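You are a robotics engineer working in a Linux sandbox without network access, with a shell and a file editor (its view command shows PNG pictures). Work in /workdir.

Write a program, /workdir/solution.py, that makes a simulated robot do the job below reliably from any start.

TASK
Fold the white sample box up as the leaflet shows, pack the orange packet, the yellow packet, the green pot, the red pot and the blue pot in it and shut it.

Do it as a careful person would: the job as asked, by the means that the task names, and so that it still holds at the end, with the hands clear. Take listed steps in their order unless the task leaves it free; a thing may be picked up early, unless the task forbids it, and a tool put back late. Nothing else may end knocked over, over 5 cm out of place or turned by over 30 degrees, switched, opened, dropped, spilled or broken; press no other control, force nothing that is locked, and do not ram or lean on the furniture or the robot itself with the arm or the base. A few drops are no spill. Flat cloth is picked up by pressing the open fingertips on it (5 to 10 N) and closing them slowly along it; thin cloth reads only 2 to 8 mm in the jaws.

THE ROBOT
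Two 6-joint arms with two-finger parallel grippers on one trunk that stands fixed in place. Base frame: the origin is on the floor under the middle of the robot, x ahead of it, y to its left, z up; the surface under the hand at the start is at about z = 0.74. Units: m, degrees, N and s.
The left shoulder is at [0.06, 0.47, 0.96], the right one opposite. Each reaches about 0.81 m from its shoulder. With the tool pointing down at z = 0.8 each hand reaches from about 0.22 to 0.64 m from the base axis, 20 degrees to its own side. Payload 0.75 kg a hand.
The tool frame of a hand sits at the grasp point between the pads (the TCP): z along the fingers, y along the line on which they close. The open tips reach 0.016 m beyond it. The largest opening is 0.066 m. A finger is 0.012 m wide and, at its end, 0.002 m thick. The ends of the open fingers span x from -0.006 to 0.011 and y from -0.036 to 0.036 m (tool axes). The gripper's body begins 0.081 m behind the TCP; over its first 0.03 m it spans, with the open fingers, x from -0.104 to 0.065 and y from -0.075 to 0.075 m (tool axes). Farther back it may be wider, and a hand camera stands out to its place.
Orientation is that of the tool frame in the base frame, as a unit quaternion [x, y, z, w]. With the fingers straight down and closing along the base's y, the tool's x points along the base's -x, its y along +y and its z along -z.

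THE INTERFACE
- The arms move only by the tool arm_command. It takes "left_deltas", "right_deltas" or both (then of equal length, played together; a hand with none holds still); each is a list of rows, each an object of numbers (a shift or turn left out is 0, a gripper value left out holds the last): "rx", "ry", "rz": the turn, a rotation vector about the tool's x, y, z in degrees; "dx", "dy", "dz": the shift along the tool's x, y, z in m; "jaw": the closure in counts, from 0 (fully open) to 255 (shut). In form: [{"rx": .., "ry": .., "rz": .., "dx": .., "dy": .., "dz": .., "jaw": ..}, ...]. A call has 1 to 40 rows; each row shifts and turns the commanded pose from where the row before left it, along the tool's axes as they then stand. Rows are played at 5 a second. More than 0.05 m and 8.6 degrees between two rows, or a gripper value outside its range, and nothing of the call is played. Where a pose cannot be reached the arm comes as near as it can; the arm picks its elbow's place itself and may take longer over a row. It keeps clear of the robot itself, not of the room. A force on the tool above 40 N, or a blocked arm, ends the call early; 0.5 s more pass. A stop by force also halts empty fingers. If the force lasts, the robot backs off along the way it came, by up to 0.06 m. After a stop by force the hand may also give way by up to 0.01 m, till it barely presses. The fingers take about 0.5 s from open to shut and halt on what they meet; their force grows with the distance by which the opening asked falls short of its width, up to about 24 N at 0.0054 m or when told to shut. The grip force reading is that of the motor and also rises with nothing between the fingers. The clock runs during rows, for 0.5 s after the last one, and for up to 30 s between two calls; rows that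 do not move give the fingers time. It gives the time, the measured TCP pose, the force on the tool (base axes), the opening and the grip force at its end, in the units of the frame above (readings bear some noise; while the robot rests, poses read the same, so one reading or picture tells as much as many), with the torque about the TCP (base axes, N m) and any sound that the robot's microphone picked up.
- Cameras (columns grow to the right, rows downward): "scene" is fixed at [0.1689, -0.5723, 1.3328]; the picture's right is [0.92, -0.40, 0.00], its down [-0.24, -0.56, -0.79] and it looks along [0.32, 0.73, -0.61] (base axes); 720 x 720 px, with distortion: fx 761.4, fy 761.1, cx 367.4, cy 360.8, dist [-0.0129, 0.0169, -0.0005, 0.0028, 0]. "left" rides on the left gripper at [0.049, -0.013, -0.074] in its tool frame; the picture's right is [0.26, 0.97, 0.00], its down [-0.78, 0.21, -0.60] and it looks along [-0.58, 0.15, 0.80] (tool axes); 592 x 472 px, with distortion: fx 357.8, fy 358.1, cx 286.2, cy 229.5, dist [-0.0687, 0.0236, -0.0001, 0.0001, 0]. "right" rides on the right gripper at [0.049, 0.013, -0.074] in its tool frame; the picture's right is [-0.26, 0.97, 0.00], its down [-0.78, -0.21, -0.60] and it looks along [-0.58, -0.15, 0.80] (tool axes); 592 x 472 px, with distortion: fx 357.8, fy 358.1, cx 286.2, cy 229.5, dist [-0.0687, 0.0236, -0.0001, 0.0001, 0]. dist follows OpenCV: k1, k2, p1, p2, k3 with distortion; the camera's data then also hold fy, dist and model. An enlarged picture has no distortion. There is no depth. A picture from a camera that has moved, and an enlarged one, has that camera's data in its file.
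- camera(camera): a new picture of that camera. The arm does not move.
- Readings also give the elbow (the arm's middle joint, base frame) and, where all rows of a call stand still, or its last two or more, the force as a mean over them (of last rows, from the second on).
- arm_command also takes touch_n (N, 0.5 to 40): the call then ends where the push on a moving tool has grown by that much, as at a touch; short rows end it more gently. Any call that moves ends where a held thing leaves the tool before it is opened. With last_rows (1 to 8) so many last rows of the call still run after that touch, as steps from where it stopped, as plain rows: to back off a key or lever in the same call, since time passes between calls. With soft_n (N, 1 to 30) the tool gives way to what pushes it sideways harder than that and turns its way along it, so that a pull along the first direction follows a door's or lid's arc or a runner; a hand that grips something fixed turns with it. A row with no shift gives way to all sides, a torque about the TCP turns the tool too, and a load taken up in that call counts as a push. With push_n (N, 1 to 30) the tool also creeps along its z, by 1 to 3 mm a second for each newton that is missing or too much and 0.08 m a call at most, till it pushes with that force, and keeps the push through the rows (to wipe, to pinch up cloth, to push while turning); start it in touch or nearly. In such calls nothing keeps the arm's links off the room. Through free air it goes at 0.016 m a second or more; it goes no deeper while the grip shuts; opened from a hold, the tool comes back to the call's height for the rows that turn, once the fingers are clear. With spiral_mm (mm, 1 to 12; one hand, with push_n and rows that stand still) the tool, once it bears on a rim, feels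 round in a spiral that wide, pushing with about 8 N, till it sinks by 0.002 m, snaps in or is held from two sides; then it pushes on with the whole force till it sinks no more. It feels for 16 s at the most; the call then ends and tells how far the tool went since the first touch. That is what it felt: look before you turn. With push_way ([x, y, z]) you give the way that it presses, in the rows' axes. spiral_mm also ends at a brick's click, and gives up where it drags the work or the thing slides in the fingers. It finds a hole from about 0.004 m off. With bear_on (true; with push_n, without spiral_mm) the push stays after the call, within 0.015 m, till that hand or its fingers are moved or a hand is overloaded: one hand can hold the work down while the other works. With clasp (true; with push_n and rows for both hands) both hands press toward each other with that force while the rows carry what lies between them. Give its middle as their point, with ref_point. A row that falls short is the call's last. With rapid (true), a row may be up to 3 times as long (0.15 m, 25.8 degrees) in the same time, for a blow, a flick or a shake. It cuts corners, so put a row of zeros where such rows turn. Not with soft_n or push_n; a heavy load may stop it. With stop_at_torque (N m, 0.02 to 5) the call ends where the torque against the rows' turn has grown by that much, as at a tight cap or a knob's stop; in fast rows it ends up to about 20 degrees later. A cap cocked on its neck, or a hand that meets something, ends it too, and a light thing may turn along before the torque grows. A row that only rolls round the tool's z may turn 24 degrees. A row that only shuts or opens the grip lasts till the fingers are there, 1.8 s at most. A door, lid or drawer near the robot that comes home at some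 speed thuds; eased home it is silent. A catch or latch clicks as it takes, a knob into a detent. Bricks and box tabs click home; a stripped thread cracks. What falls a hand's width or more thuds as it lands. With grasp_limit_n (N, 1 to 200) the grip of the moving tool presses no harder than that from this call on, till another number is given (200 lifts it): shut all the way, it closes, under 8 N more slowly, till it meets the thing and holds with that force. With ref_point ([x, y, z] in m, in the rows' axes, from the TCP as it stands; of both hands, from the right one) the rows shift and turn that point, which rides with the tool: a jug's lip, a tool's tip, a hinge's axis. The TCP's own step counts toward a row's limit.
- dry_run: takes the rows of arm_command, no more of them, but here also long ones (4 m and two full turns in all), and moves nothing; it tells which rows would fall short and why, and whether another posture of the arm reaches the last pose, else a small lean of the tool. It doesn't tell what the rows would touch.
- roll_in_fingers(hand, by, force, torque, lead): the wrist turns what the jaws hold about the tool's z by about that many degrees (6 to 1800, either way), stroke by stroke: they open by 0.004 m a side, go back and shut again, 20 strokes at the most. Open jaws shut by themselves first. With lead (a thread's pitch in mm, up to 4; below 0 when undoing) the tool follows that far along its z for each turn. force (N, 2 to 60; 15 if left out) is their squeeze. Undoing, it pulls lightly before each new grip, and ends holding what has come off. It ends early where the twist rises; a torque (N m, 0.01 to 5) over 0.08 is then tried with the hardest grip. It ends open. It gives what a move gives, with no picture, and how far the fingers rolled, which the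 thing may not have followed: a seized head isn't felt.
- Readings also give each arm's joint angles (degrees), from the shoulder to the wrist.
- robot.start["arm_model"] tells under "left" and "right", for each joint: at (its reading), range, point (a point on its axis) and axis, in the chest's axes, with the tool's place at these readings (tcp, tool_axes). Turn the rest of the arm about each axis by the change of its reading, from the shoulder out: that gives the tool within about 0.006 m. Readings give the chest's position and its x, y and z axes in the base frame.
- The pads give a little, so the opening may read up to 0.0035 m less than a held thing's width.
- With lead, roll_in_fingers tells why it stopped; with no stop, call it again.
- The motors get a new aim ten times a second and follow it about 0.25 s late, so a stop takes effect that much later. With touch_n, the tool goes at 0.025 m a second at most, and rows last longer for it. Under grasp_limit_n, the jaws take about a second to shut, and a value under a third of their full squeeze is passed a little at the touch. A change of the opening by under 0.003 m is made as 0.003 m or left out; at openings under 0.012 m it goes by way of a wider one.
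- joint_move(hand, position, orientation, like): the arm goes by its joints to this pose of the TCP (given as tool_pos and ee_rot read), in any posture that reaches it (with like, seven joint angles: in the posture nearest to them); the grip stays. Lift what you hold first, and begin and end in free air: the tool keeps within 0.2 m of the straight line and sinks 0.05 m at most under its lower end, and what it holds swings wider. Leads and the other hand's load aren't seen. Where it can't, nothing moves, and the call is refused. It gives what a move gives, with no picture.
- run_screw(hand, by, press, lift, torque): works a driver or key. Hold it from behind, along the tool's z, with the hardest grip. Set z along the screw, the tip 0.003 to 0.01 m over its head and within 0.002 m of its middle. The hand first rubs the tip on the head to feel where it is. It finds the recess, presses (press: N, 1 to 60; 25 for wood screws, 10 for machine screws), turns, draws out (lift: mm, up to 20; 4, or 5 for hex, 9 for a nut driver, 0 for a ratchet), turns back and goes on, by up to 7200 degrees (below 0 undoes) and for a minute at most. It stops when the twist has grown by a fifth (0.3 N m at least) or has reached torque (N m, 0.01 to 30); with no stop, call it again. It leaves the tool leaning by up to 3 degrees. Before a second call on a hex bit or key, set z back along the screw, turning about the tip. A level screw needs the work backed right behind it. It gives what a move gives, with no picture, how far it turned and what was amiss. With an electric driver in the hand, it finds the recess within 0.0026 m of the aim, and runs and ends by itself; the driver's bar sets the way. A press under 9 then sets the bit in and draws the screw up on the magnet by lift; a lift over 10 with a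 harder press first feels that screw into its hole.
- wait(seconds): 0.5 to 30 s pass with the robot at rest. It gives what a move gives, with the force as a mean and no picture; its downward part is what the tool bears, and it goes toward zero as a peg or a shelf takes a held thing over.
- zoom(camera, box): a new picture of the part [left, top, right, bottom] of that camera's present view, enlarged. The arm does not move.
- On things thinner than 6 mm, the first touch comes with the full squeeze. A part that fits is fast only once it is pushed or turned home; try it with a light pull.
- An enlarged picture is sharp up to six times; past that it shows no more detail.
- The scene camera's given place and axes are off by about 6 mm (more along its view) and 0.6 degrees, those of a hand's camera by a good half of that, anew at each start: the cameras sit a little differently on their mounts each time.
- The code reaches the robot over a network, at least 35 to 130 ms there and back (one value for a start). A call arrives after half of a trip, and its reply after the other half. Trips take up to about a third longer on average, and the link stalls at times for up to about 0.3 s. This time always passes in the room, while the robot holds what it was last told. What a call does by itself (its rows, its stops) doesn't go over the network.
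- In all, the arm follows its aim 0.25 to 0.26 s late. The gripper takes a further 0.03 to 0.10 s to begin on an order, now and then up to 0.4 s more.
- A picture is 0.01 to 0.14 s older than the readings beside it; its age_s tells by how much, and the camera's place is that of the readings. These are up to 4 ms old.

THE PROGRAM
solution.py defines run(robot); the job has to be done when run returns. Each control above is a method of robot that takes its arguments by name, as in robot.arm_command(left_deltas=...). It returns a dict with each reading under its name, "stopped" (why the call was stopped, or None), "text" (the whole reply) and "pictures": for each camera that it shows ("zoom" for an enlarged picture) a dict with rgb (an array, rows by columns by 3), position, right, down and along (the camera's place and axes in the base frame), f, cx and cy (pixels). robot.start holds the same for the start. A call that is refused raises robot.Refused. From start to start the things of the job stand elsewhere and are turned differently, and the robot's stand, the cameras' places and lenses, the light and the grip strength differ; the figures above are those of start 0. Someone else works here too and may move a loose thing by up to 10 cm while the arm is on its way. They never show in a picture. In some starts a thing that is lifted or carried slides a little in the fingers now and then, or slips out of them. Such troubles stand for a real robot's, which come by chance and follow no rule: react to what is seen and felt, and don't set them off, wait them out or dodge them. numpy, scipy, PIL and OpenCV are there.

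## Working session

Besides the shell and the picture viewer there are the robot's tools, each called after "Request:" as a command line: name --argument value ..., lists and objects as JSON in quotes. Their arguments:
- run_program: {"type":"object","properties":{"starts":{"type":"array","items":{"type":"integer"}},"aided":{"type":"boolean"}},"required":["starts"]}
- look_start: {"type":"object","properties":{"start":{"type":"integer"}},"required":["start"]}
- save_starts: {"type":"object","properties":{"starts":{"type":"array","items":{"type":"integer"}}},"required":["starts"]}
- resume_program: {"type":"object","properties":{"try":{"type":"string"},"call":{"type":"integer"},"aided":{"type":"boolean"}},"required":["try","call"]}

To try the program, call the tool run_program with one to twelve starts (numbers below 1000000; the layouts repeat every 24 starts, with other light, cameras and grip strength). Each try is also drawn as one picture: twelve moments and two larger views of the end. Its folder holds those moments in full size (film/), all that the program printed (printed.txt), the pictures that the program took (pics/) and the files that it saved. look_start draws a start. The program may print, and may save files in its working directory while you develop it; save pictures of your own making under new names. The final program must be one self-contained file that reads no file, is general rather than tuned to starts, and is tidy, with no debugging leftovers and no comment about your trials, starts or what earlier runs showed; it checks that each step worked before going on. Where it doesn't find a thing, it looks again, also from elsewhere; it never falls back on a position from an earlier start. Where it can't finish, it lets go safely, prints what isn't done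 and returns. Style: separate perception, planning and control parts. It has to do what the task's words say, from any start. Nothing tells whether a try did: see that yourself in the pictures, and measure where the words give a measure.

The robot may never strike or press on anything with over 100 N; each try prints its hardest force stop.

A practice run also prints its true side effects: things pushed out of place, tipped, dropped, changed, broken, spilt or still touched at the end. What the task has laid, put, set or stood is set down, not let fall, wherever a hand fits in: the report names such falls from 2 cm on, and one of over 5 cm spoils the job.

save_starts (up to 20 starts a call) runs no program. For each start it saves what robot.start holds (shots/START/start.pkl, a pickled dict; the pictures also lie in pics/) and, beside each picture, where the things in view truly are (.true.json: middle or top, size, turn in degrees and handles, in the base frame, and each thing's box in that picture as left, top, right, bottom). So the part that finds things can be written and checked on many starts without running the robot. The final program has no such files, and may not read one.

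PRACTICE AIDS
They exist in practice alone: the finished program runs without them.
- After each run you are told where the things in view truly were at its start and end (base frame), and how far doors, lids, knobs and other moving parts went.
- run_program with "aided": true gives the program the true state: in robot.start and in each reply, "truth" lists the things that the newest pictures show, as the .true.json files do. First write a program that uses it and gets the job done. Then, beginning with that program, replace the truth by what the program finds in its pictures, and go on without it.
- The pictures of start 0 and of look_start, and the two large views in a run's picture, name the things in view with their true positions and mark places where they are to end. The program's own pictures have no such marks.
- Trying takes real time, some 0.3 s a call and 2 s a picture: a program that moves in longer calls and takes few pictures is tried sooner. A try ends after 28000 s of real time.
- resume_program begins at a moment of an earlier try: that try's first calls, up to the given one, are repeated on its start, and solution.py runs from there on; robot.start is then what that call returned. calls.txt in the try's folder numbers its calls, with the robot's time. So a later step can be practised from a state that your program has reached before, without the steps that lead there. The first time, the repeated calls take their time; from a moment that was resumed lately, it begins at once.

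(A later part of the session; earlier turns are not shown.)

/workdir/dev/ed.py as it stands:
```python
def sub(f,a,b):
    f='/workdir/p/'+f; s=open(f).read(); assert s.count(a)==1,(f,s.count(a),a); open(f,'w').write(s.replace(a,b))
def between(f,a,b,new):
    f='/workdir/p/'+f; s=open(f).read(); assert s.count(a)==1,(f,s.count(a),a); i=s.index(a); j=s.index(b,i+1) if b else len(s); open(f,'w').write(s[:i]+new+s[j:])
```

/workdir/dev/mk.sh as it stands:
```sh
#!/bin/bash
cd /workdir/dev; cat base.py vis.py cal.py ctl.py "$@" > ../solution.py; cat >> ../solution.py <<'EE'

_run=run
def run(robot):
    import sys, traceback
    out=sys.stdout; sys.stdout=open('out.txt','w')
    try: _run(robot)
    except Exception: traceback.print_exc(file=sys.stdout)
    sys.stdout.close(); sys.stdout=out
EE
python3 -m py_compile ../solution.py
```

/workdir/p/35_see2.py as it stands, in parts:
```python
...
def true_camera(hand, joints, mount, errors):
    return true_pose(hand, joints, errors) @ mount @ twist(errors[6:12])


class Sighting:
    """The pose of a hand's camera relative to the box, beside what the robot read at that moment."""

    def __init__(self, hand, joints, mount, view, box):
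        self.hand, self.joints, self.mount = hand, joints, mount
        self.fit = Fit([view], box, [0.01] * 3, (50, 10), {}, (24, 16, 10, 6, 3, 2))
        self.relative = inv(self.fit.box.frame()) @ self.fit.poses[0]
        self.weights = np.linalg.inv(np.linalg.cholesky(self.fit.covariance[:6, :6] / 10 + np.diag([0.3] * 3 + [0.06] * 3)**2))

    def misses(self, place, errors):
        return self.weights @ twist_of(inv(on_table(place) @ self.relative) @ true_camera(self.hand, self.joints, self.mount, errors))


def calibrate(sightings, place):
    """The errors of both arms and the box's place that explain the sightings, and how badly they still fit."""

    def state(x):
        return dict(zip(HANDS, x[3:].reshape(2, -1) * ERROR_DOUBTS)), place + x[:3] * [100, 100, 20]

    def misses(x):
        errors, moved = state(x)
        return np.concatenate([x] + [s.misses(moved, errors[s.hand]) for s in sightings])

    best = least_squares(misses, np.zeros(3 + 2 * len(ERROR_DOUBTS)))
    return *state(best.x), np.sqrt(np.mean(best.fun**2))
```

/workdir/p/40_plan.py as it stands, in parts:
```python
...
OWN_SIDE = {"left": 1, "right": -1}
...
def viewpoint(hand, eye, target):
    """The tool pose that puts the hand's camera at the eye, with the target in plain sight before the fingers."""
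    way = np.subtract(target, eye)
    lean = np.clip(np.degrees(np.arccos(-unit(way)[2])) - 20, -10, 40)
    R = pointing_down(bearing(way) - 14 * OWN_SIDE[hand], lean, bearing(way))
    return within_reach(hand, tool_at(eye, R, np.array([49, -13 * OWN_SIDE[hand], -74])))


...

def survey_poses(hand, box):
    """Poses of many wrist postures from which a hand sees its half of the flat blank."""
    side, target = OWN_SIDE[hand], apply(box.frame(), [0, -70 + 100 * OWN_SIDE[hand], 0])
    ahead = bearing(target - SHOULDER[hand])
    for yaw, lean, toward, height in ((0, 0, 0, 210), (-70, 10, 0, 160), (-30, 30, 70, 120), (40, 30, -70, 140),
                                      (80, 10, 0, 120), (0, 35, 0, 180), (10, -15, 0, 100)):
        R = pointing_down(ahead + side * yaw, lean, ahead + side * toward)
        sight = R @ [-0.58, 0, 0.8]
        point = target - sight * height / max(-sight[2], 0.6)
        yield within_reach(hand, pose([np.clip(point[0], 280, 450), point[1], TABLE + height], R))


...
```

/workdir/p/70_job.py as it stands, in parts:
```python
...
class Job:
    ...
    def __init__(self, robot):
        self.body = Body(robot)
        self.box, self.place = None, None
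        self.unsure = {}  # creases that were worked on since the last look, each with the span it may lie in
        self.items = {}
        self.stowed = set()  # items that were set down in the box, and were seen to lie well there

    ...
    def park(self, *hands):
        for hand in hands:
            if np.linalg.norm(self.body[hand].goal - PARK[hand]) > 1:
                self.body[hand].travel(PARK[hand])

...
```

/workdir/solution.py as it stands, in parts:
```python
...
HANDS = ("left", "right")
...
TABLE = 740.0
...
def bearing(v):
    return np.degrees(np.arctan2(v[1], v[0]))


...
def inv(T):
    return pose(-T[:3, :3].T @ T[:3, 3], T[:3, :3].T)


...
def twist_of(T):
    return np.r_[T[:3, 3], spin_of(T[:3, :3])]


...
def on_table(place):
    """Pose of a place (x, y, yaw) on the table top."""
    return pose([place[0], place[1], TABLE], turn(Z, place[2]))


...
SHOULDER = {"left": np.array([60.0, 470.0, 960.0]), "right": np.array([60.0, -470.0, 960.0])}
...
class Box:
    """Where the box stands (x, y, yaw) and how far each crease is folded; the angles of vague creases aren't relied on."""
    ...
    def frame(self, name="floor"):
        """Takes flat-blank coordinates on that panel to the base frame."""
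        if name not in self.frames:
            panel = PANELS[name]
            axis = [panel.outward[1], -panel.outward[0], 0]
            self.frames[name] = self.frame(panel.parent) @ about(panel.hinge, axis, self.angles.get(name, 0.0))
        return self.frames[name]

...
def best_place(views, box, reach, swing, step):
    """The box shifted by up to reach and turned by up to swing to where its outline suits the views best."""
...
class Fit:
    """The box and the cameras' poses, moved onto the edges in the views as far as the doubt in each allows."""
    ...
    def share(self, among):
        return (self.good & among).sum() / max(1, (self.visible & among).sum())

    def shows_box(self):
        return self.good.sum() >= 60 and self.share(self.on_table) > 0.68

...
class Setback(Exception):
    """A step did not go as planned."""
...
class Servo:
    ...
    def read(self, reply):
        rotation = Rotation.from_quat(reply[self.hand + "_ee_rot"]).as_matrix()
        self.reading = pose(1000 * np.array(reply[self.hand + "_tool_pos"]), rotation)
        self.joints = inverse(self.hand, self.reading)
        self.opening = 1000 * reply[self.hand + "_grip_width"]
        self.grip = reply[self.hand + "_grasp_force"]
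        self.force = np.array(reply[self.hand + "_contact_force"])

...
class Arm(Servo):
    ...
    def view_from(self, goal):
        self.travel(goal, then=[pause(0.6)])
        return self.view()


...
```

View /workdir/sv.jpg

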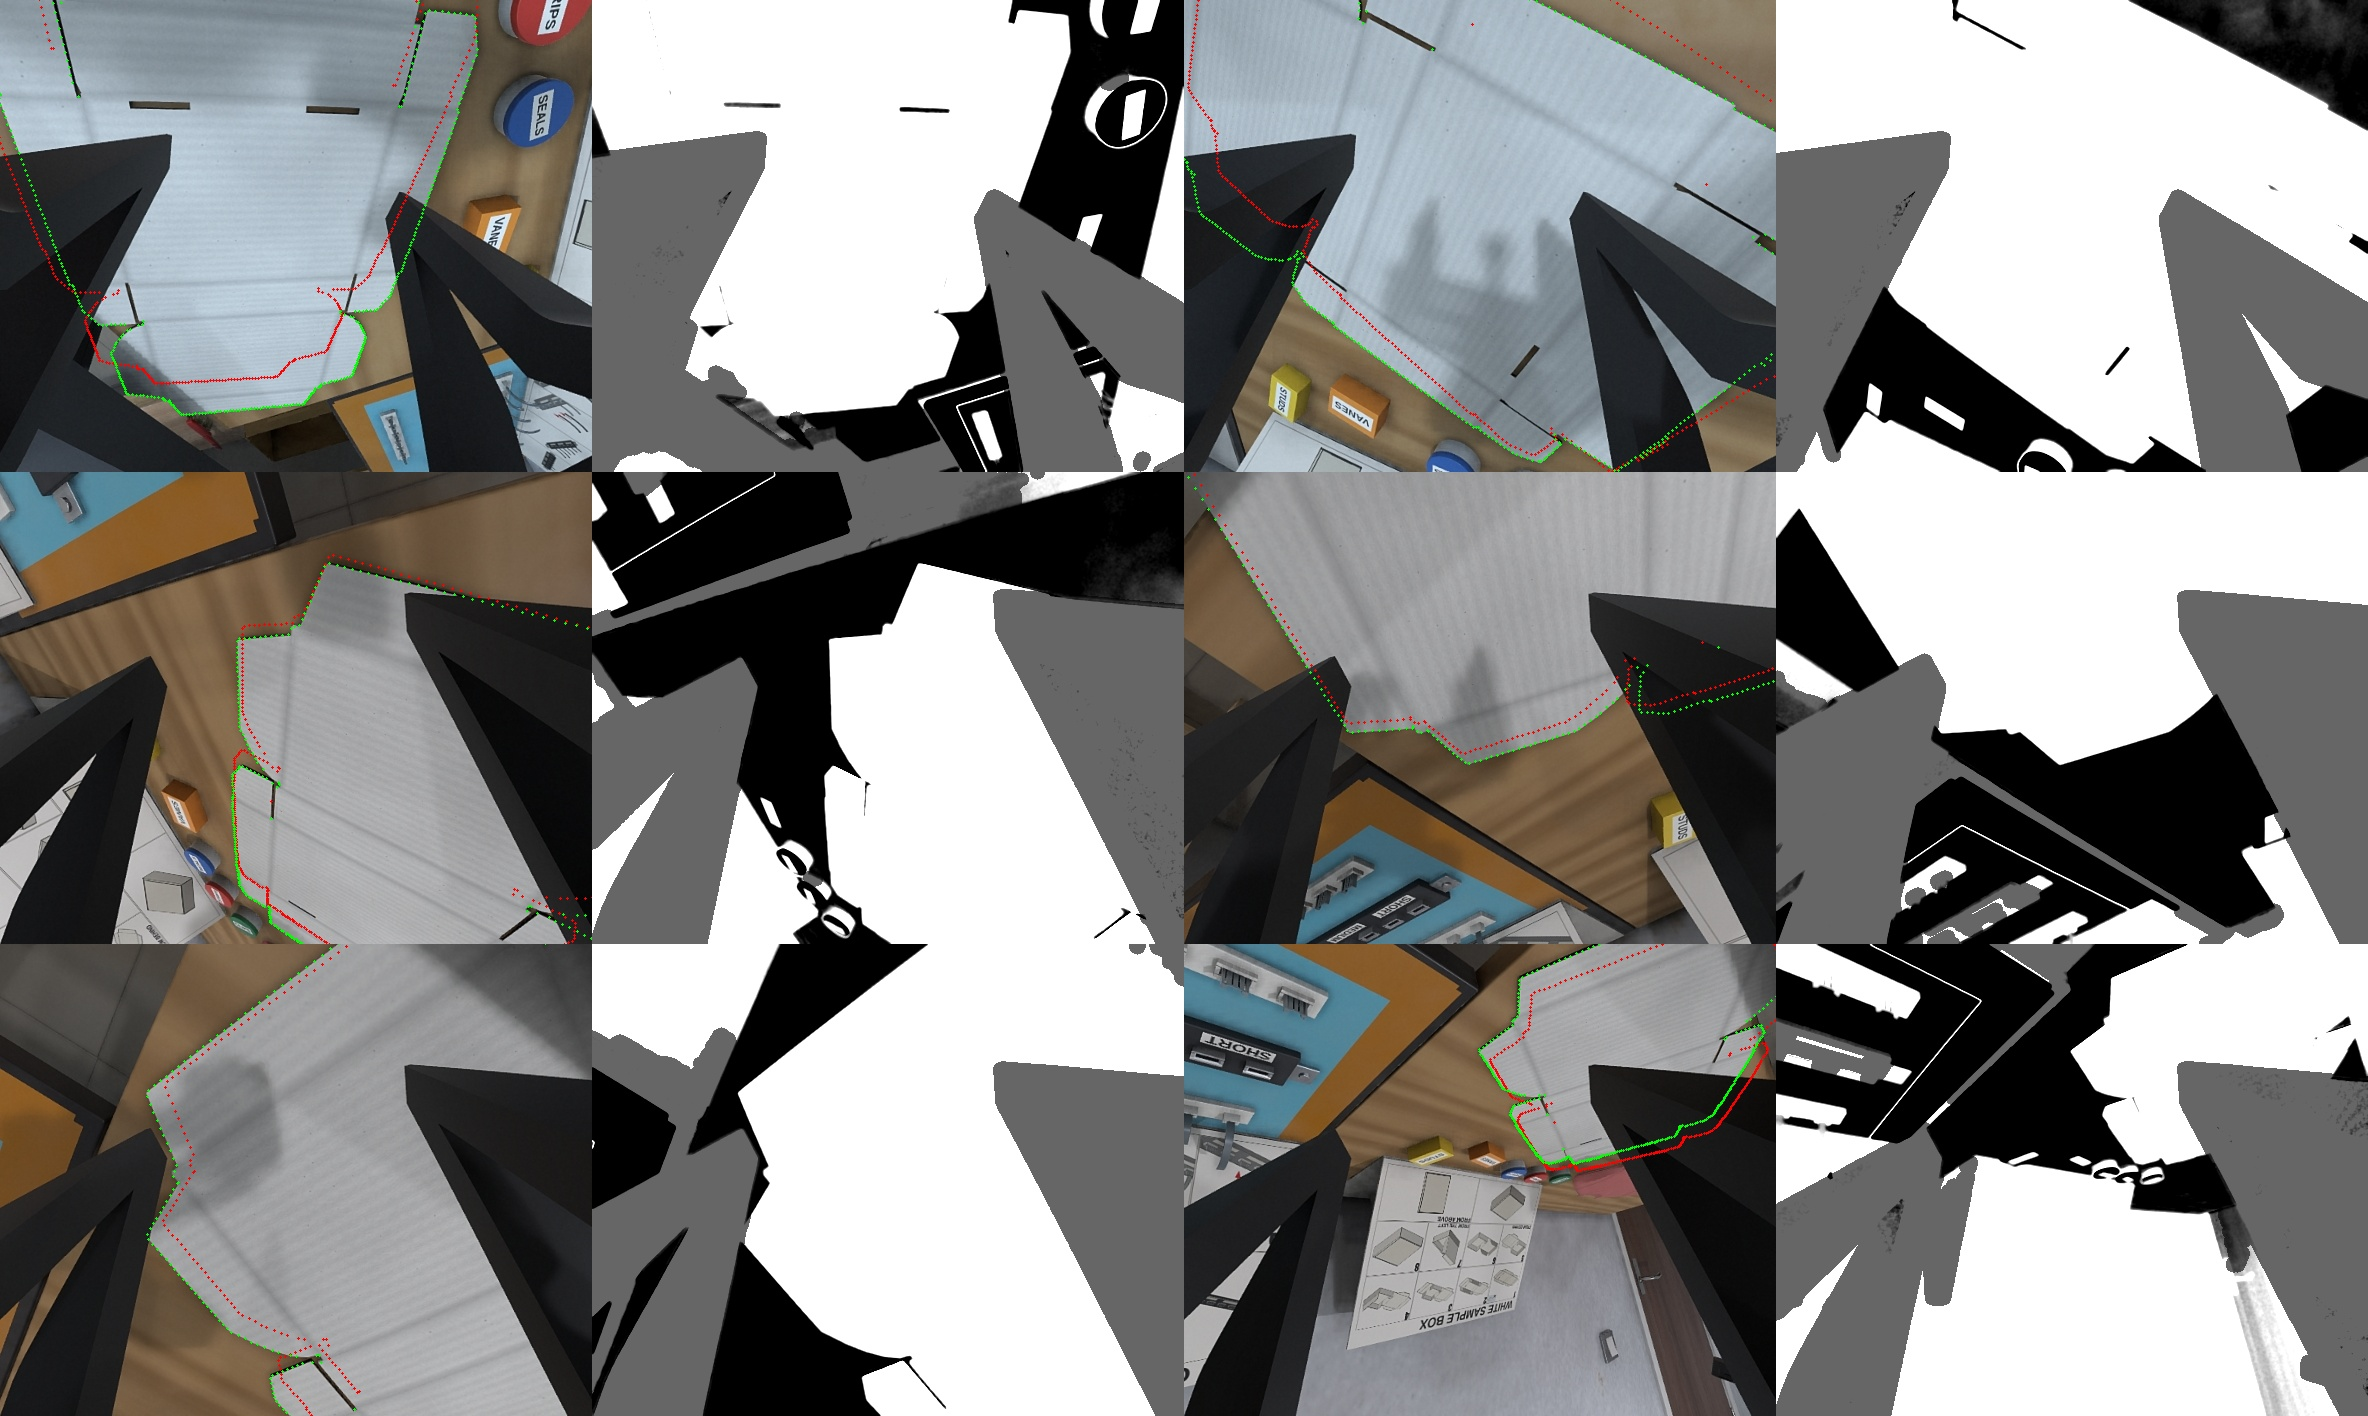

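```bash
cd /workdir; cat p/mk.sh p/final.sh dev/ed.py; grep -n "def view" -A14 p/50_ctl.py; grep -n "mount" p/*.py; sed -n 22,125p p/70_job.py
```

```text
#!/bin/bash
# mk.sh [stop-step|-] [r]
cd /workdir/p; cat [1-8]*.py 90_dev.py > ../solution.py
[ -n "$1" ] && [ "$1" != - ] && echo "DEV['stop']='$1'" >> ../solution.py
[ -n "$2" ] && echo "DEV['resume']=True" >> ../solution.py
cat >> ../solution.py <<'EE'

_run=run
def run(robot):
    import sys, traceback
    out=sys.stdout; sys.stdout=open('out.txt','w',buffering=1)
    try: _run(robot)
    except Exception: traceback.print_exc(file=sys.stdout,limit=-4)
    sys.stdout.close(); sys.stdout=out
EE
python3 -m py_compile ../solution.py
#!/bin/bash
cd /workdir/p; cat [1-8]*.py | grep -v '#dev$' | python3 -c "
import sys,re
s=sys.stdin.read()
s=re.sub(r'\n{4,}','\n\n\n',s).rstrip()+'\n'
open('/workdir/solution.py','w').write(s)"
python3 -m py_compile ../solution.py; python3 -m pyflakes ../solution.py 2>/dev/null
def sub(f,a,b):
    f='/workdir/p/'+f; s=open(f).read(); assert s.count(a)==1,(f,s.count(a),a); open(f,'w').write(s.replace(a,b))
def between(f,a,b,new):
    f='/workdir/p/'+f; s=open(f).read(); assert s.count(a)==1,(f,s.count(a),a); i=s.index(a); j=s.index(b,i+1) if b else len(s); open(f,'w').write(s[:i]+new+s[j:])
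187:    def view(self):
188-        shot = self.body.call("camera", camera=self.hand)["pictures"][self.hand]
189-        self.mount = inv(self.reading) @ camera_pose(shot)
190-        return View(shot, true_camera(self.hand, self.joints, self.mount, self.errors))
191-
192:    def view_from(self, goal):
193-        self.travel(goal, then=[pause(0.6)])
194-        return self.view()
195-
196-
197-class Body:
198-    """Plays waypoints on both arms."""
199-
200-    def __init__(self, robot):
201-        self.robot, self.reply = robot, robot.start
202-        self.arms = {hand: Arm(hand, self) for hand in HANDS}
203-        self.clicks = 0
204-        self.calls = 0  #dev
205-
206-    def __getitem__(self, hand):
p/35_see2.py:69:    """Where the tool truly is. The errors are joint offsets, a twist of the camera's mount and a shift of the shoulder."""
p/35_see2.py:73:def true_camera(hand, joints, mount, errors):
p/35_see2.py:74:    return true_pose(hand, joints, errors) @ mount @ twist(errors[6:12])
p/35_see2.py:80:    def __init__(self, hand, joints, mount, view, box):
p/35_see2.py:81:        self.hand, self.joints, self.mount = hand, joints, mount
p/35_see2.py:87:        return self.weights @ twist_of(inv(on_table(place) @ self.relative) @ true_camera(self.hand, self.joints, self.mount, errors))
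p/50_ctl.py:34:        self.errors = np.zeros(15)  # joint offsets, camera mount twist, base shift
p/50_ctl.py:36:        self.push, self.mount = np.zeros(3), np.eye(4)
p/50_ctl.py:189:        self.mount = inv(self.reading) @ camera_pose(shot)
p/50_ctl.py:190:        return View(shot, true_camera(self.hand, self.joints, self.mount, self.errors))
p/70_job.py:42:                if Sighting(hand, arm.joints, arm.mount, view, found).fit.shows_box():
p/70_job.py:49:                sighting = Sighting(hand, arm.joints, arm.mount, view, best_place([view], box, 48, 8, 6))
    @property
    def locked(self):
        return self.body.clicks >= 2

    # ---------------------------------------------------------------------------- looking

    def park(self, *hands):
        for hand in hands:
            if np.linalg.norm(self.body[hand].goal - PARK[hand]) > 1:
                self.body[hand].travel(PARK[hand])

    def survey(self):
        """Finds the flat blank, and calibrates both arms on it."""
        sightings, box = [], Box((360, 60, 0))
        self.park("right", "left")
        for hand in HANDS:
            arm, side = self.body[hand], OWN_SIDE[hand]
            for x, y, height in ((370, 250, 340), (330, 120, 340), (420, 330, 300)):
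                view = arm.view_from(viewpoint(hand, (x, y * side, TABLE + height), (370, (y - 220) * side, TABLE)))
                found = best_place([view], best_place([view], Box((360, 60, 0)), 240, 90, 12), 24, 8, 4)
                if Sighting(hand, arm.joints, arm.mount, view, found).fit.shows_box():
                    break
            else:
                raise Setback("the blank is not to be seen")
            box = box if sightings else found
            for goal in survey_poses(hand, box):
                view = arm.view_from(goal)
                sighting = Sighting(hand, arm.joints, arm.mount, view, best_place([view], box, 48, 8, 6))
                print('   sighting', hand, sighting.fit.good.sum(), '%.2f' % sighting.fit.share(sighting.fit.on_table))  #dev
                if sighting.fit.shows_box() and sighting.fit.share(sighting.fit.on_table) > 0.75:
                    sightings.append(sighting)
            self.park(hand)
        errors, place, misfit = calibrate(sightings, box.place)
        print('misfit %.2f' % misfit, place, *errors.values(), sep='\n   ')  #dev
        if misfit > 2.5 or any(sum(s.hand == hand for s in sightings) < 5 for hand in HANDS):
            raise Setback("the views of the blank disagree")
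        for hand in HANDS:
            self.body[hand].errors = errors[hand]
        self.box = Box(place)
        self.place = work_place(self.box)
        gauge(self)  #dev

    def look(self, hand, eye, target, least=1):
        """Brings the estimate of the box up to date, with further views from elsewhere if need be. Gives the last view."""
        dev_mark(self)  #dev
        views = []
        for swing, height in ((0, 250), (45, 260), (-45, 300)):
            aim = apply(self.box.frame(), [target + turn(Z, swing) @ np.subtract(eye, target) * [1, 1, 0] + height * Z, target])
            views.append(self.body[hand].view_from(viewpoint(hand, *aim)))
            fit, doubtful = track(views, self.box, self.unsure)
            if not fit.shows_box():
                views = views[-1:]
                fit, doubtful = track(views, self.box, self.unsure, 130, 30, 8)
            seen(self, hand, views, fit, doubtful)  #dev
            if fit.shows_box():
                self.box = self.box.changed(place=fit.box.place)
                if len(views) >= (3 if doubtful else least):
                    self.box, self.unsure = fit.box.changed(LOCKED if self.locked else {}), {}
                    return views[-1]
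        raise Setback("the box is not clearly seen")

    def note_items(self, view):
        found = {name: find_item(view, name, self.box) for name in HUES}
        found = {name: item for name, item in found.items() if item and well_seen(view, item)}
        self.items |= found
        seen_items(self, found, view)  #dev
        return found

    def search(self, names):
        """Looks over the table till all these items are found."""
        missing = set(names) - set(self.items)
        for x, y in ((540, 230), (540, 80), (540, -70), (540, -220), (400, 200), (400, 50), (400, -100), (400, -250),
                     (640, 150), (640, -150), (500, 350), (280, 150), (280, -150)):
            if missing:
                hand = "left" if y > 0 else "right"
                self.park(OTHER[hand])
                missing -= set(self.note_items(self.body[hand].view_from(view_of(hand, np.array([x, y, TABLE])))))
        if missing:
            raise Setback("not to be seen: " + ", ".join(missing))

    def others(self, name):
        return [item for item in self.items.values() if item.name != name]

    # ---------------------------------------------------------------------------- folding

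    def place_for(self, hand, name):
        """The work place, or one so much farther out that a hand on this flat panel stays clear of the robot's stand."""
        standing = Straddle(hand, Box(self.place).crease(name)).at(1, PANELS[name].depth + 5, 3, -3, OPEN)
        return self.place + max(0, 13 + self.body[hand].too_near(standing, 26)) * X

    def fold_up(self, name, want, hands):
        """Works on a crease till its panel stays up at about the wanted angle."""
        prisings, overfold = zip(itertools.cycle((0, 0.6, -0.6)), itertools.cycle((1, 4, 7, 5))), None
        most = 146 if name.endswith("side") else 160  # any farther, a side would bend its ears back
        for _ in range(12):
            hand = plan_fold(self.box, name, hands, self.items.values())[0].hand
            self.park(OTHER[hand])
            self.look(hand, *crease_watch(hand, name))
            angle = self.box.angles[name]
            if angle > want - 5:
                return
            tolerances = (16, 6) if angle >= 7 else (5, 2) if name.startswith("near") else (8, 6)
            if name != "far side" and self.bring_to_place(*tolerances, self.place_for(hand, name)):
                continue
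```

```bash
cd /workdir; cp -r p p_v1; python3 - <<'E'
exec(open('/workdir/dev/ed.py').read())
between('35_see2.py','class Sighting:','def calibrate','''class Sighting:
    """The pose of a hand's camera relative to the box, beside what the robot read at that moment."""

    def __init__(self, hand, joints, mount, view, box):
        self.hand, self.joints, self.mount, self.view = hand, joints, mount, view
        self.fit = Fit([view], box, [0.01] * 3, (50, 10), {}, (24, 16, 10, 6, 3, 2))
        self.sound = self.fit.shows_box() and self.fit.share(self.fit.on_table) > 0.75
        self.relative = inv(self.fit.box.frame()) @ self.fit.poses[0]
        self.weights = np.linalg.inv(np.linalg.cholesky(self.fit.covariance[:6, :6] / 10 + np.diag([0.3] * 3 + [0.06] * 3)**2))

    def camera(self, errors):
        return true_camera(self.hand, self.joints, self.mount, errors[self.hand])

    def misses(self, place, errors):
        return self.weights @ twist_of(inv(on_table(place) @ self.relative) @ self.camera(errors))

    def matched_anew(self, place, errors):
        """The same picture, matched from where a calibration puts the camera and the box."""
        self.view.pose = self.camera(errors)
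        return Sighting(self.hand, self.joints, self.mount, self.view, best_place([self.view], Box(place), 30, 6, 6))


''')
sub('35_see2.py','''[s.misses(moved, errors[s.hand]) for s in sightings]''','''[s.misses(moved, errors) for s in sightings if s.sound]''')
sub('35_see2.py','''that explain the sightings, and how''','''that explain the sound sightings, and how''')
sub('40_plan.py','''def survey_poses(hand, box):
    """Poses of many wrist postures from which a hand sees its half of the flat blank."""''','''def survey_poses(hand, box, swing):
    """Poses of many wrist postures, all swung round by that angle, from which a hand sees its half of the flat blank."""''')
sub('40_plan.py','''    ahead = bearing(target - SHOULDER[hand])
    for yaw, lean, toward, height in ((0, 0, 0, 210)''','''    ahead = bearing(target - SHOULDER[hand]) + swing
    for yaw, lean, toward, height in ((0, 0, 0, 210)''')
between('70_job.py','    def survey(self):','        for hand in HANDS:\n            self.body[hand].errors','''    def glimpse(self, hand):
        """The blank's rough place, as a hand sees it before it is calibrated."""
        arm, side = self.body[hand], OWN_SIDE[hand]
        for x, y, height in ((370, 250, 340), (330, 120, 340), (420, 330, 300)):
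            view = arm.view_from(viewpoint(hand, (x, y * side, TABLE + height), (370, (y - 220) * side, TABLE)))
            box = best_place([view], best_place([view], Box((360, 60, 0)), 240, 90, 12), 24, 8, 4)
            if Sighting(hand, arm.joints, arm.mount, view, box).fit.shows_box():
                return box
        raise Setback("the blank is not to be seen")

    def survey(self):
        """Finds the flat blank, and calibrates both arms on it."""
        sightings, swing = [], next(self.survey_swings)
        self.park("right", "left")
        for hand in HANDS:
            arm, box = self.body[hand], self.glimpse(hand)
            print('glimpse', hand, box.place)  #dev
            for goal in survey_poses(hand, box, swing):
                view = arm.view_from(goal)
                sightings.append(Sighting(hand, arm.joints, arm.mount, view, best_place([view], box, 48, 8, 6)))
            self.park(hand)
        errors, place, misfit = calibrate(sightings, box.place)
        print('sound', ''.join('.#'[int(s.sound)] for s in sightings), 'misfit %.2f' % misfit, place, *errors.values(), sep='\\n   ')  #dev
        sightings = [sighting.matched_anew(place, errors) for sighting in sightings]
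        errors, place, misfit = calibrate(sightings, place)
        print('sound', ''.join('.#'[int(s.sound)] for s in sightings), 'misfit %.2f' % misfit, place, *errors.values(), sep='\\n   ')  #dev
        if misfit > 2.5 or any(sum(s.sound for s in sightings if s.hand == hand) < 5 for hand in HANDS):
            raise Setback("the views of the blank disagree")
''')
sub('70_job.py','''        self.box, self.place = None, None
''','''        self.box, self.place = None, None
        self.survey_swings = itertools.cycle((0, 12, -12))  # a survey that is taken up again looks from elsewhere
''')
E
cd p; ./mk.sh survey; grep -n "Sighting(\|survey_poses(\|\.misses(" ../solution.py
```

```text
635:        return Sighting(self.hand, self.joints, self.mount, self.view, best_place([self.view], Box(place), 30, 6, 6))
646:        return np.concatenate([x] + [s.misses(moved, errors) for s in sightings if s.sound])
715:def survey_poses(hand, box, swing):
1649:            if Sighting(hand, arm.joints, arm.mount, view, box).fit.shows_box():
1660:            for goal in survey_poses(hand, box, swing):
1662:                sightings.append(Sighting(hand, arm.joints, arm.mount, view, best_place([view], box, 48, 8, 6)))
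```

Request:
run_program --starts '[116,101,110,113]'

```text
start 116: the program ran to its end; ended at 67 s after 36 calls; force stops 0; side effects: none; picture: runs/100_start116/film.png
truly, at the start (base frame, m): white sample box middle [0.38, 0.14, 0.741], turned 156.0 degrees; orange packet middle [0.566, 0.033, 0.75], turned -103.0 degrees; white sample box inside top [0.379, 0.138, 0.743], turned 156.0 degrees; yellow packet middle [0.592, -0.062, 0.75], turned -19.0 degrees; green pot middle [0.586, 0.279, 0.75], turned 177.0 degrees; red pot middle [0.6, 0.208, 0.75], turned -102.0 degrees; blue pot middle [0.598, 0.136, 0.75], turned -91.0 degrees; white sample box inner wall middle [0.444, 0.286, 0.741], turned to -0.0 degrees (shut 90.0, open 0.0); white sample box wall top middle [0.434, 0.262, 0.741], turned to -0.0 degrees (shut 90.0, open 0.0); white sample box right front ear middle [0.308, 0.289, 0.741], turned to -0.0 degrees (shut 90.0, open 0.0); white sample box front wall middle [0.423, 0.237, 0.741], turned to -0.0 degrees (shut 90.0, open 0.0); ink pad middle [0.31, -0.898, 0.828], turned 180.0 degrees; white sample box right side middle [0.265, 0.191, 0.741], turned to 0.0 degrees (shut 90.0, open 0.0); white sample box left front ear middle [0.538, 0.187, 0.741], turned to -0.0 degrees (shut 90.0, open 0.0); upright grey clip middle [0.425, -0.418, 0.753], turned -90.0 degrees; small red t-shirt middle [0.476, 0.605, 0.742], its own corners (two of the hem, then the upper outer ends) [[0.245, 0.438, 0.742], [0.245, 0.771, 0.742], [0.591, 0.857, 0.743], [0.591, 0.353, 0.743]], the middle of its top edge [0.679, 0.605, 0.742], 100% lying open
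truly, at the end (base frame, m): white sample box middle [0.38, 0.14, 0.741], turned 156.0 degrees; orange packet middle [0.566, 0.033, 0.75], turned -103.0 degrees; white sample box inside top [0.379, 0.138, 0.743], turned 156.0 degrees; green pot middle [0.586, 0.279, 0.75], turned 177.0 degrees; red pot middle [0.6, 0.208, 0.75], turned -102.0 degrees; blue pot middle [0.598, 0.136, 0.75], turned -91.0 degrees; upright grey clip middle [0.425, -0.382, 0.753], turned -90.0 degrees; upright grey clip middle [0.425, -0.346, 0.753], turned -90.0 degrees; upright grey clip middle [0.425, -0.418, 0.753], turned -90.0 degrees; upright grey clip middle [0.425, -0.31, 0.753], turned -90.0 degrees; white sample box right front ear middle [0.308, 0.289, 0.741], turned to -0.0 degrees (shut 90.0, open 0.0); white sample box inner wall middle [0.444, 0.286, 0.741], turned to -0.0 degrees (shut 90.0, open 0.0); white sample box wall top middle [0.434, 0.262, 0.741], turned to -0.0 degrees (shut 90.0, open 0.0); white sample box front wall middle [0.423, 0.237, 0.741], turned to -0.0 degrees (shut 90.0, open 0.0); white sample box right side middle [0.265, 0.191, 0.741], turned to 0.0 degrees (shut 90.0, open 0.0); small red t-shirt middle [0.476, 0.605, 0.742], its own corners (two of the hem, then the upper outer ends) [[0.245, 0.438, 0.742], [0.245, 0.771, 0.742], [0.591, 0.857, 0.743], [0.591, 0.353, 0.743]], the middle of its top edge [0.679, 0.605, 0.742], 100% lying open
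truly, parts that move: white sample box inner wall turns from 90 (shut) to 0 (open) degrees: -0 at the start, -0 to -0 on the way, -0 at the end; white sample box wall top turns from 90 (shut) to 0 (open) degrees: -0 at the start, -0 to -0 on the way, -0 at the end; white sample box right front ear turns from 90 (shut) to 0 (open) degrees: -0 at the start, -0 to -0 on the way, -0 at the end; white sample box front wall turns from 90 (shut) to 0 (open) degrees: -0 at the start, -0 to -0 on the way, -0 at the end; white sample box right side turns from 90 (shut) to 0 (open) degrees: 0 at the start, 0 to 0 on the way, 0 at the end; white sample box left front ear turns from 90 (shut) to 0 (open) degrees: -0 at the start, -0 to -0 on the way, -0 at the end; white sample box back wall turns from 90 (shut) to 0 (open) degrees: -0 at the start, -0 to -0 on the way, -0 at the end; white sample box right back ear turns from 90 (shut) to 0 (open) degrees: 0 at the start, 0 to 0 on the way, 0 at the end

start 101: the program ran to its end; ended at 69 s after 36 calls; force stops 0; side effects: none; picture: runs/100_start101/film.png
truly, at the start (base frame, m): white sample box middle [0.321, 0.01, 0.741], turned 155.0 degrees; orange packet middle [0.525, -0.128, 0.75], turned 58.0 degrees; white sample box inside top [0.32, 0.008, 0.743], turned 155.0 degrees; yellow packet middle [0.464, -0.211, 0.75], turned 68.0 degrees; green pot middle [0.551, 0.138, 0.75], turned -82.0 degrees; red pot middle [0.55, 0.058, 0.75], turned -102.0 degrees; blue pot middle [0.536, -0.02, 0.75], turned -85.0 degrees; white sample box left back ear middle [0.39, -0.139, 0.741], turned to 0.0 degrees (shut 90.0, open 0.0); white sample box left lid wing middle [0.337, -0.229, 0.741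], turned to 0.0 degrees (shut 90.0, open 0.0); white sample box left side middle [0.435, -0.043, 0.741], turned to 0.0 degrees (shut 90.0, open 0.0); white sample box back wall middle [0.276, -0.086, 0.741], turned to -0.0 degrees (shut 90.0, open 0.0); white sample box lid middle [0.234, -0.177, 0.741], turned to -0.0 degrees (shut 90.0, open 0.0); white sample box front wall middle [0.366, 0.106, 0.741], turned to -0.0 degrees (shut 90.0, open 0.0); white sample box wall top middle [0.378, 0.13, 0.741], turned to -0.0 degrees (shut 90.0, open 0.0); white sample box inner wall middle [0.389, 0.155, 0.741], turned to -0.0 degrees (shut 90.0, open 0.0); white sample box left front ear middle [0.48, 0.054, 0.741], turned to -0.0 degrees (shut 90.0, open 0.0)
truly, at the end (base frame, m): white sample box middle [0.321, 0.01, 0.741], turned 155.0 degrees; orange packet middle [0.525, -0.128, 0.75], turned 58.0 degrees; white sample box inside top [0.32, 0.008, 0.743], turned 155.0 degrees; yellow packet middle [0.464, -0.211, 0.75], turned 68.0 degrees; green pot middle [0.551, 0.138, 0.75], turned -82.0 degrees; red pot middle [0.55, 0.058, 0.75], turned -102.0 degrees; blue pot middle [0.536, -0.02, 0.75], turned -85.0 degrees; upright grey clip middle [0.375, -0.46, 0.753], turned -90.0 degrees; small red t-shirt middle [0.426, 0.455, 0.742], its own corners (two of the hem, then the upper outer ends) [[0.195, 0.288, 0.742], [0.195, 0.621, 0.742], [0.541, 0.707, 0.743], [0.541, 0.203, 0.743]], the middle of its top edge [0.629, 0.455, 0.742], 100% lying open; upright grey clip middle [0.375, -0.496, 0.753], turned -90.0 degrees; upright grey clip middle [0.375, -0.532, 0.753], turned -90.0 degrees; white sample box left lid wing middle [0.337, -0.229, 0.741], turned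 to 0.0 degrees (shut 90.0, open 0.0); white sample box lid flap middle [0.193, -0.264, 0.741], turned to 0.0 degrees (shut 90.0, open 0.0); upright grey clip middle [0.375, -0.568, 0.753], turned -90.0 degrees; white sample box lid middle [0.234, -0.177, 0.741], turned to -0.0 degrees (shut 90.0, open 0.0); long sample strip middle [0.575, -0.46, 0.768], turned -90.0 degrees
truly, parts that move: white sample box left back ear turns from 90 (shut) to 0 (open) degrees: 0 at the start, 0 to 0 on the way, 0 at the end; white sample box left lid wing turns from 90 (shut) to 0 (open) degrees: 0 at the start, 0 to 0 on the way, 0 at the end; white sample box left side turns from 90 (shut) to 0 (open) degrees: 0 at the start, 0 to 0 on the way, 0 at the end; white sample box back wall turns from 90 (shut) to 0 (open) degrees: -0 at the start, -0 to -0 on the way, -0 at the end; white sample box lid turns from 90 (shut) to 0 (open) degrees: -0 at the start, -0 to -0 on the way, -0 at the end; white sample box front wall turns from 90 (shut) to 0 (open) degrees: -0 at the start, -0 to -0 on the way, -0 at the end; white sample box wall top turns from 90 (shut) to 0 (open) degrees: -0 at the start, -0 to -0 on the way, -0 at the end; white sample box inner wall turns from 90 (shut) to 0 (open) degrees: -0 at the start, -0 to -0 on the way, -0 at the end

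start 110: the program ran to its end; ended at 68 s after 36 calls; force stops 0; side effects: none; picture: runs/100_start110/film.png
truly, at the start (base frame, m): white sample box middle [0.301, 0.005, 0.741], turned 175.0 degrees; orange packet middle [0.523, -0.031, 0.75], turned -99.0 degrees; white sample box inside top [0.301, 0.003, 0.743], turned 175.0 degrees; yellow packet middle [0.496, -0.151, 0.75], turned 114.0 degrees; green pot middle [0.431, 0.221, 0.75], turned -119.0 degrees; red pot middle [0.523, 0.051, 0.75], turned -105.0 degrees; blue pot middle [0.53, -0.239, 0.75], turned 67.0 degrees; white sample box left lid wing middle [0.399, -0.213, 0.741], turned to 0.0 degrees (shut 90.0, open 0.0); white sample box lid middle [0.285, -0.201, 0.741], turned to 0.0 degrees (shut 90.0, open 0.0); white sample box left back ear middle [0.418, -0.11, 0.741], turned to 0.0 degrees (shut 90.0, open 0.0); white sample box back wall middle [0.293, -0.1, 0.741], turned to -0.0 degrees (shut 90.0, open 0.0); white sample box lid flap middle [0.277, -0.296, 0.741], turned to 0.0 degrees (shut 90.0, open 0.0); white sample box front wall middle [0.309, 0.11, 0.741], turned to -0.0 degrees (shut 90.0, open 0.0); white sample box wall top middle [0.312, 0.138, 0.741], turned to -0.0 degrees (shut 90.0, open 0.0); white sample box inner wall middle [0.314, 0.164, 0.741], turned to 0.0 degrees (shut 90.0, open 0.0); white sample box left side middle [0.426, -0.005, 0.741], turned to 0.0 degrees (shut 90.0, open 0.0)
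truly, at the end (base frame, m): white sample box middle [0.301, 0.005, 0.741], turned 175.0 degrees; orange packet middle [0.523, -0.031, 0.75], turned -99.0 degrees; white sample box inside top [0.301, 0.003, 0.743], turned 175.0 degrees; yellow packet middle [0.496, -0.151, 0.75], turned 114.0 degrees; green pot middle [0.431, 0.221, 0.75], turned -119.0 degrees; red pot middle [0.523, 0.051, 0.75], turned -105.0 degrees; blue pot middle [0.53, -0.239, 0.75], turned 67.0 degrees; upright grey clip middle [0.375, -0.41, 0.753], turned -90.0 degrees; upright grey clip middle [0.375, -0.446, 0.753], turned -90.0 degrees; upright grey clip middle [0.375, -0.482, 0.753], turned -90.0 degrees; white sample box lid flap middle [0.277, -0.296, 0.741], turned to 0.0 degrees (shut 90.0, open 0.0); upright grey clip middle [0.375, -0.518, 0.753], turned -90.0 degrees; small red t-shirt middle [0.426, 0.505, 0.742], its own corners (two of the hem, then the upper outer ends) [[0.195, 0.338, 0.742], [0.195, 0.671, 0.742], [0.541, 0.757, 0.743], [0.541, 0.253, 0.743]], the middle of its top edge [0.629, 0.505, 0.742], 100% lying open; white sample box left lid wing middle [0.399, -0.213, 0.741], turned to 0.0 degrees (shut 90.0, open 0.0); white sample box lid middle [0.285, -0.201, 0.741], turned to 0.0 degrees (shut 90.0, open 0.0); long sample strip middle [0.575, -0.41, 0.768], turned -90.0 degrees
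truly, parts that move: white sample box left lid wing turns from 90 (shut) to 0 (open) degrees: 0 at the start, 0 to 0 on the way, 0 at the end; white sample box lid turns from 90 (shut) to 0 (open) degrees: 0 at the start, 0 to 0 on the way, 0 at the end; white sample box left back ear turns from 90 (shut) to 0 (open) degrees: 0 at the start, 0 to 0 on the way, 0 at the end; white sample box back wall turns from 90 (shut) to 0 (open) degrees: -0 at the start, -0 to -0 on the way, -0 at the end; white sample box lid flap turns from 90 (shut) to 0 (open) degrees: 0 at the start, 0 to 0 on the way, 0 at the end; white sample box front wall turns from 90 (shut) to 0 (open) degrees: -0 at the start, -0 to -0 on the way, -0 at the end; white sample box wall top turns from 90 (shut) to 0 (open) degrees: -0 at the start, -0 to -0 on the way, -0 at the end; white sample box inner wall turns from 90 (shut) to 0 (open) degrees: 0 at the start, 0 to 0 on the way, 0 at the end

start 113: the program ran to its end; ended at 68 s after 36 calls; force stops 0; side effects: none; picture: runs/100_start113/film.png
truly, at the start (base frame, m): white sample box middle [0.392, 0.061, 0.741], turned 167.0 degrees; orange packet middle [0.575, -0.054, 0.75], turned 46.0 degrees; white sample box inside top [0.392, 0.059, 0.743], turned 167.0 degrees; yellow packet middle [0.583, -0.213, 0.75], turned 13.0 degrees; green pot middle [0.6, 0.19, 0.75], turned -82.0 degrees; red pot middle [0.587, 0.1, 0.75], turned -52.0 degrees; blue pot middle [0.588, 0.025, 0.75], turned -94.0 degrees; white sample box right front ear middle [0.295, 0.194, 0.741], turned to -0.0 degrees (shut 90.0, open 0.0); white sample box right side middle [0.27, 0.089, 0.741], turned to 0.0 degrees (shut 90.0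, open 0.0); white sample box front wall middle [0.416, 0.164, 0.741], turned to -0.0 degrees (shut 90.0, open 0.0); white sample box wall top middle [0.423, 0.19, 0.741], turned to -0.0 degrees (shut 90.0, open 0.0); white sample box inner wall middle [0.429, 0.216, 0.741], turned to -0.0 degrees (shut 90.0, open 0.0); white sample box right lid wing middle [0.232, -0.117, 0.741], turned to 0.0 degrees (shut 90.0, open 0.0); white sample box lid middle [0.345, -0.14, 0.741], turned to 0.0 degrees (shut 90.0, open 0.0); white sample box right back ear middle [0.246, -0.013, 0.741], turned to 0.0 degrees (shut 90.0, open 0.0); white sample box back wall middle [0.368, -0.042, 0.741], turned to -0.0 degrees (shut 90.0, open 0.0)
truly, at the end (base frame, m): white sample box middle [0.392, 0.061, 0.741], turned 167.0 degrees; orange packet middle [0.575, -0.054, 0.75], turned 46.0 degrees; white sample box inside top [0.392, 0.059, 0.743], turned 167.0 degrees; yellow packet middle [0.583, -0.213, 0.75], turned 13.0 degrees; green pot middle [0.6, 0.19, 0.75], turned -82.0 degrees; red pot middle [0.587, 0.1, 0.75], turned -52.0 degrees; blue pot middle [0.588, 0.025, 0.75], turned -94.0 degrees; upright grey clip middle [0.425, -0.41, 0.753], turned -90.0 degrees; upright grey clip middle [0.425, -0.446, 0.753], turned -90.0 degrees; upright grey clip middle [0.425, -0.482, 0.753], turned -90.0 degrees; white sample box lid flap middle [0.323, -0.234, 0.741], turned to 0.0 degrees (shut 90.0, open 0.0); upright grey clip middle [0.425, -0.518, 0.753], turned -90.0 degrees; small red t-shirt middle [0.476, 0.505, 0.742], its own corners (two of the hem, then the upper outer ends) [[0.245, 0.338, 0.742], [0.245, 0.671, 0.742], [0.591, 0.757, 0.743], [0.591, 0.253, 0.743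]], the middle of its top edge [0.679, 0.505, 0.742], 100% lying open; white sample box right front ear middle [0.295, 0.194, 0.741], turned to -0.0 degrees (shut 90.0, open 0.0); white sample box inner wall middle [0.429, 0.216, 0.741], turned to -0.0 degrees (shut 90.0, open 0.0); white sample box wall top middle [0.423, 0.19, 0.741], turned to -0.0 degrees (shut 90.0, open 0.0)
truly, parts that move: white sample box right front ear turns from 90 (shut) to 0 (open) degrees: -0 at the start, -0 to -0 on the way, -0 at the end; white sample box right side turns from 90 (shut) to 0 (open) degrees: 0 at the start, 0 to 0 on the way, 0 at the end; white sample box front wall turns from 90 (shut) to 0 (open) degrees: -0 at the start, -0 to -0 on the way, -0 at the end; white sample box wall top turns from 90 (shut) to 0 (open) degrees: -0 at the start, -0 to -0 on the way, -0 at the end; white sample box inner wall turns from 90 (shut) to 0 (open) degrees: -0 at the start, -0 to -0 on the way, -0 at the end; white sample box right lid wing turns from 90 (shut) to 0 (open) degrees: 0 at the start, 0 to 0 on the way, 0 at the end; white sample box lid turns from 90 (shut) to 0 (open) degrees: 0 at the start, 0 to 0 on the way, 0 at the end; white sample box right back ear turns from 90 (shut) to 0 (open) degrees: 0 at the start, 0 to 0 on the way, 0 at the end
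```

```bash
cd /workdir; for s in 116 101 110 113; do echo "--- $s"; cat runs/100_start$s/out.txt; done
```

```text
--- 116
glimpse left [364.  72. -18.]
glimpse right [392. 132. -24.]
sound
   #.#.#.########
   misfit 0.69
   [374.59 145.34 -23.33]
   [-1.09  0.2  -0.17  4.55  1.29  0.44  1.05 -1.62 -2.41  0.07 -0.09 -0.06 -2.81 -0.92  0.67]
   [-0.2   0.24 -0.44  2.1   1.38 -0.61  1.74 -0.98  7.99 -0.07  0.05 -0.02  2.83  0.91  0.1 ]
sound
   ##############
   misfit 0.74
   [375.12 145.35 -23.37]
   [-1.08  0.12 -0.22  4.71  1.43  0.44  1.01 -1.21 -2.73  0.13 -0.14 -0.09 -2.9  -1.14 -0.83]
   [-0.24  0.24 -0.44  2.1   1.38 -0.61  1.74 -0.97  8.   -0.07  0.05 -0.02  2.9   1.14  0.09]
Done: find the blank.
== DONE survey call 36 t 67 real 62
The box is folded, packed and shut.
--- 101
glimpse left [336.  40. -28.]
glimpse right [320. -28. -22.]
sound
   ########.###.#
   misfit 0.59
   [317.97  11.6  -24.82]
   [ 0.86 -0.32  0.39 -2.32  1.21 -0.21  1.89  0.11 -6.88 -0.22  0.14  0.07  1.29  3.4   0.97]
   [-0.28 -0.24 -0.38  3.19  0.22  1.46  2.14  1.65 -0.81  0.26  0.13  0.12 -1.29 -3.44 -1.64]
sound
   ##############
   misfit 0.67
   [317.83  11.32 -24.8 ]
   [ 0.87 -0.32  0.39 -2.32  1.21 -0.21  1.87  0.11 -6.89 -0.21  0.14  0.07  1.11  3.04  0.98]
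   [-0.37 -0.23 -0.35  3.29  0.24  1.32  2.19  1.58 -1.88  0.13  0.04  0.05 -1.11 -3.04 -2.52]
Done: find the blank.
== DONE survey call 36 t 69 real 65
The box is folded, packed and shut.
--- 110
glimpse left [300.  12.  -8.]
glimpse right [304.   0.  -6.]
sound
   ##############
   misfit 0.55
   [299.5    4.78  -4.38]
   [ 0.7   0.02 -0.11 -1.42  1.63 -2.33  1.95 -0.01  2.07 -0.15  0.24  0.06  1.63  0.34  0.29]
   [ 0.04  0.05  0.26  0.14 -0.84 -1.56  0.06  0.96  5.92 -0.08  0.1   0.02 -1.62 -0.34  1.64]
sound
   ##############
   misfit 0.56
   [299.51   4.79  -4.37]
   [ 0.71  0.03 -0.11 -1.43  1.64 -2.33  1.95  0.    2.03 -0.15  0.24  0.06  1.63  0.34  0.29]
   [ 0.04  0.05  0.26  0.13 -0.84 -1.57  0.05  0.92  5.97 -0.09  0.11  0.02 -1.63 -0.34  1.64]
Done: find the blank.
== DONE survey call 36 t 68 real 66
The box is folded, packed and shut.
--- 113
glimpse left [384.  48. -14.]
glimpse right [404.  60. -10.]
sound
   ##############
   misfit 0.97
   [394.52  60.08 -13.64]
   [-0.32  0.57 -0.65  1.92 -0.67 -0.88 -1.19 -1.01  2.15 -0.06 -0.04 -0.05 -3.13 -1.88  0.17]
   [-1.11  0.17 -0.17  1.7   1.66  1.45  5.41 -0.64  1.24  0.01  0.13  0.08  3.13  1.88  1.27]
sound
   ##############
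   misfit 0.97
   [394.53  60.08 -13.64]
   [-0.31  0.57 -0.65  1.92 -0.67 -0.87 -1.19 -1.02  2.16 -0.06 -0.04 -0.05 -3.13 -1.89  0.19]
   [-1.11  0.17 -0.17  1.7   1.66  1.44  5.41 -0.63  1.24  0.01  0.13  0.08  3.13  1.89  1.27]
Done: find the blank.
== DONE survey call 36 t 68 real 66
The box is folded, packed and shut.
```

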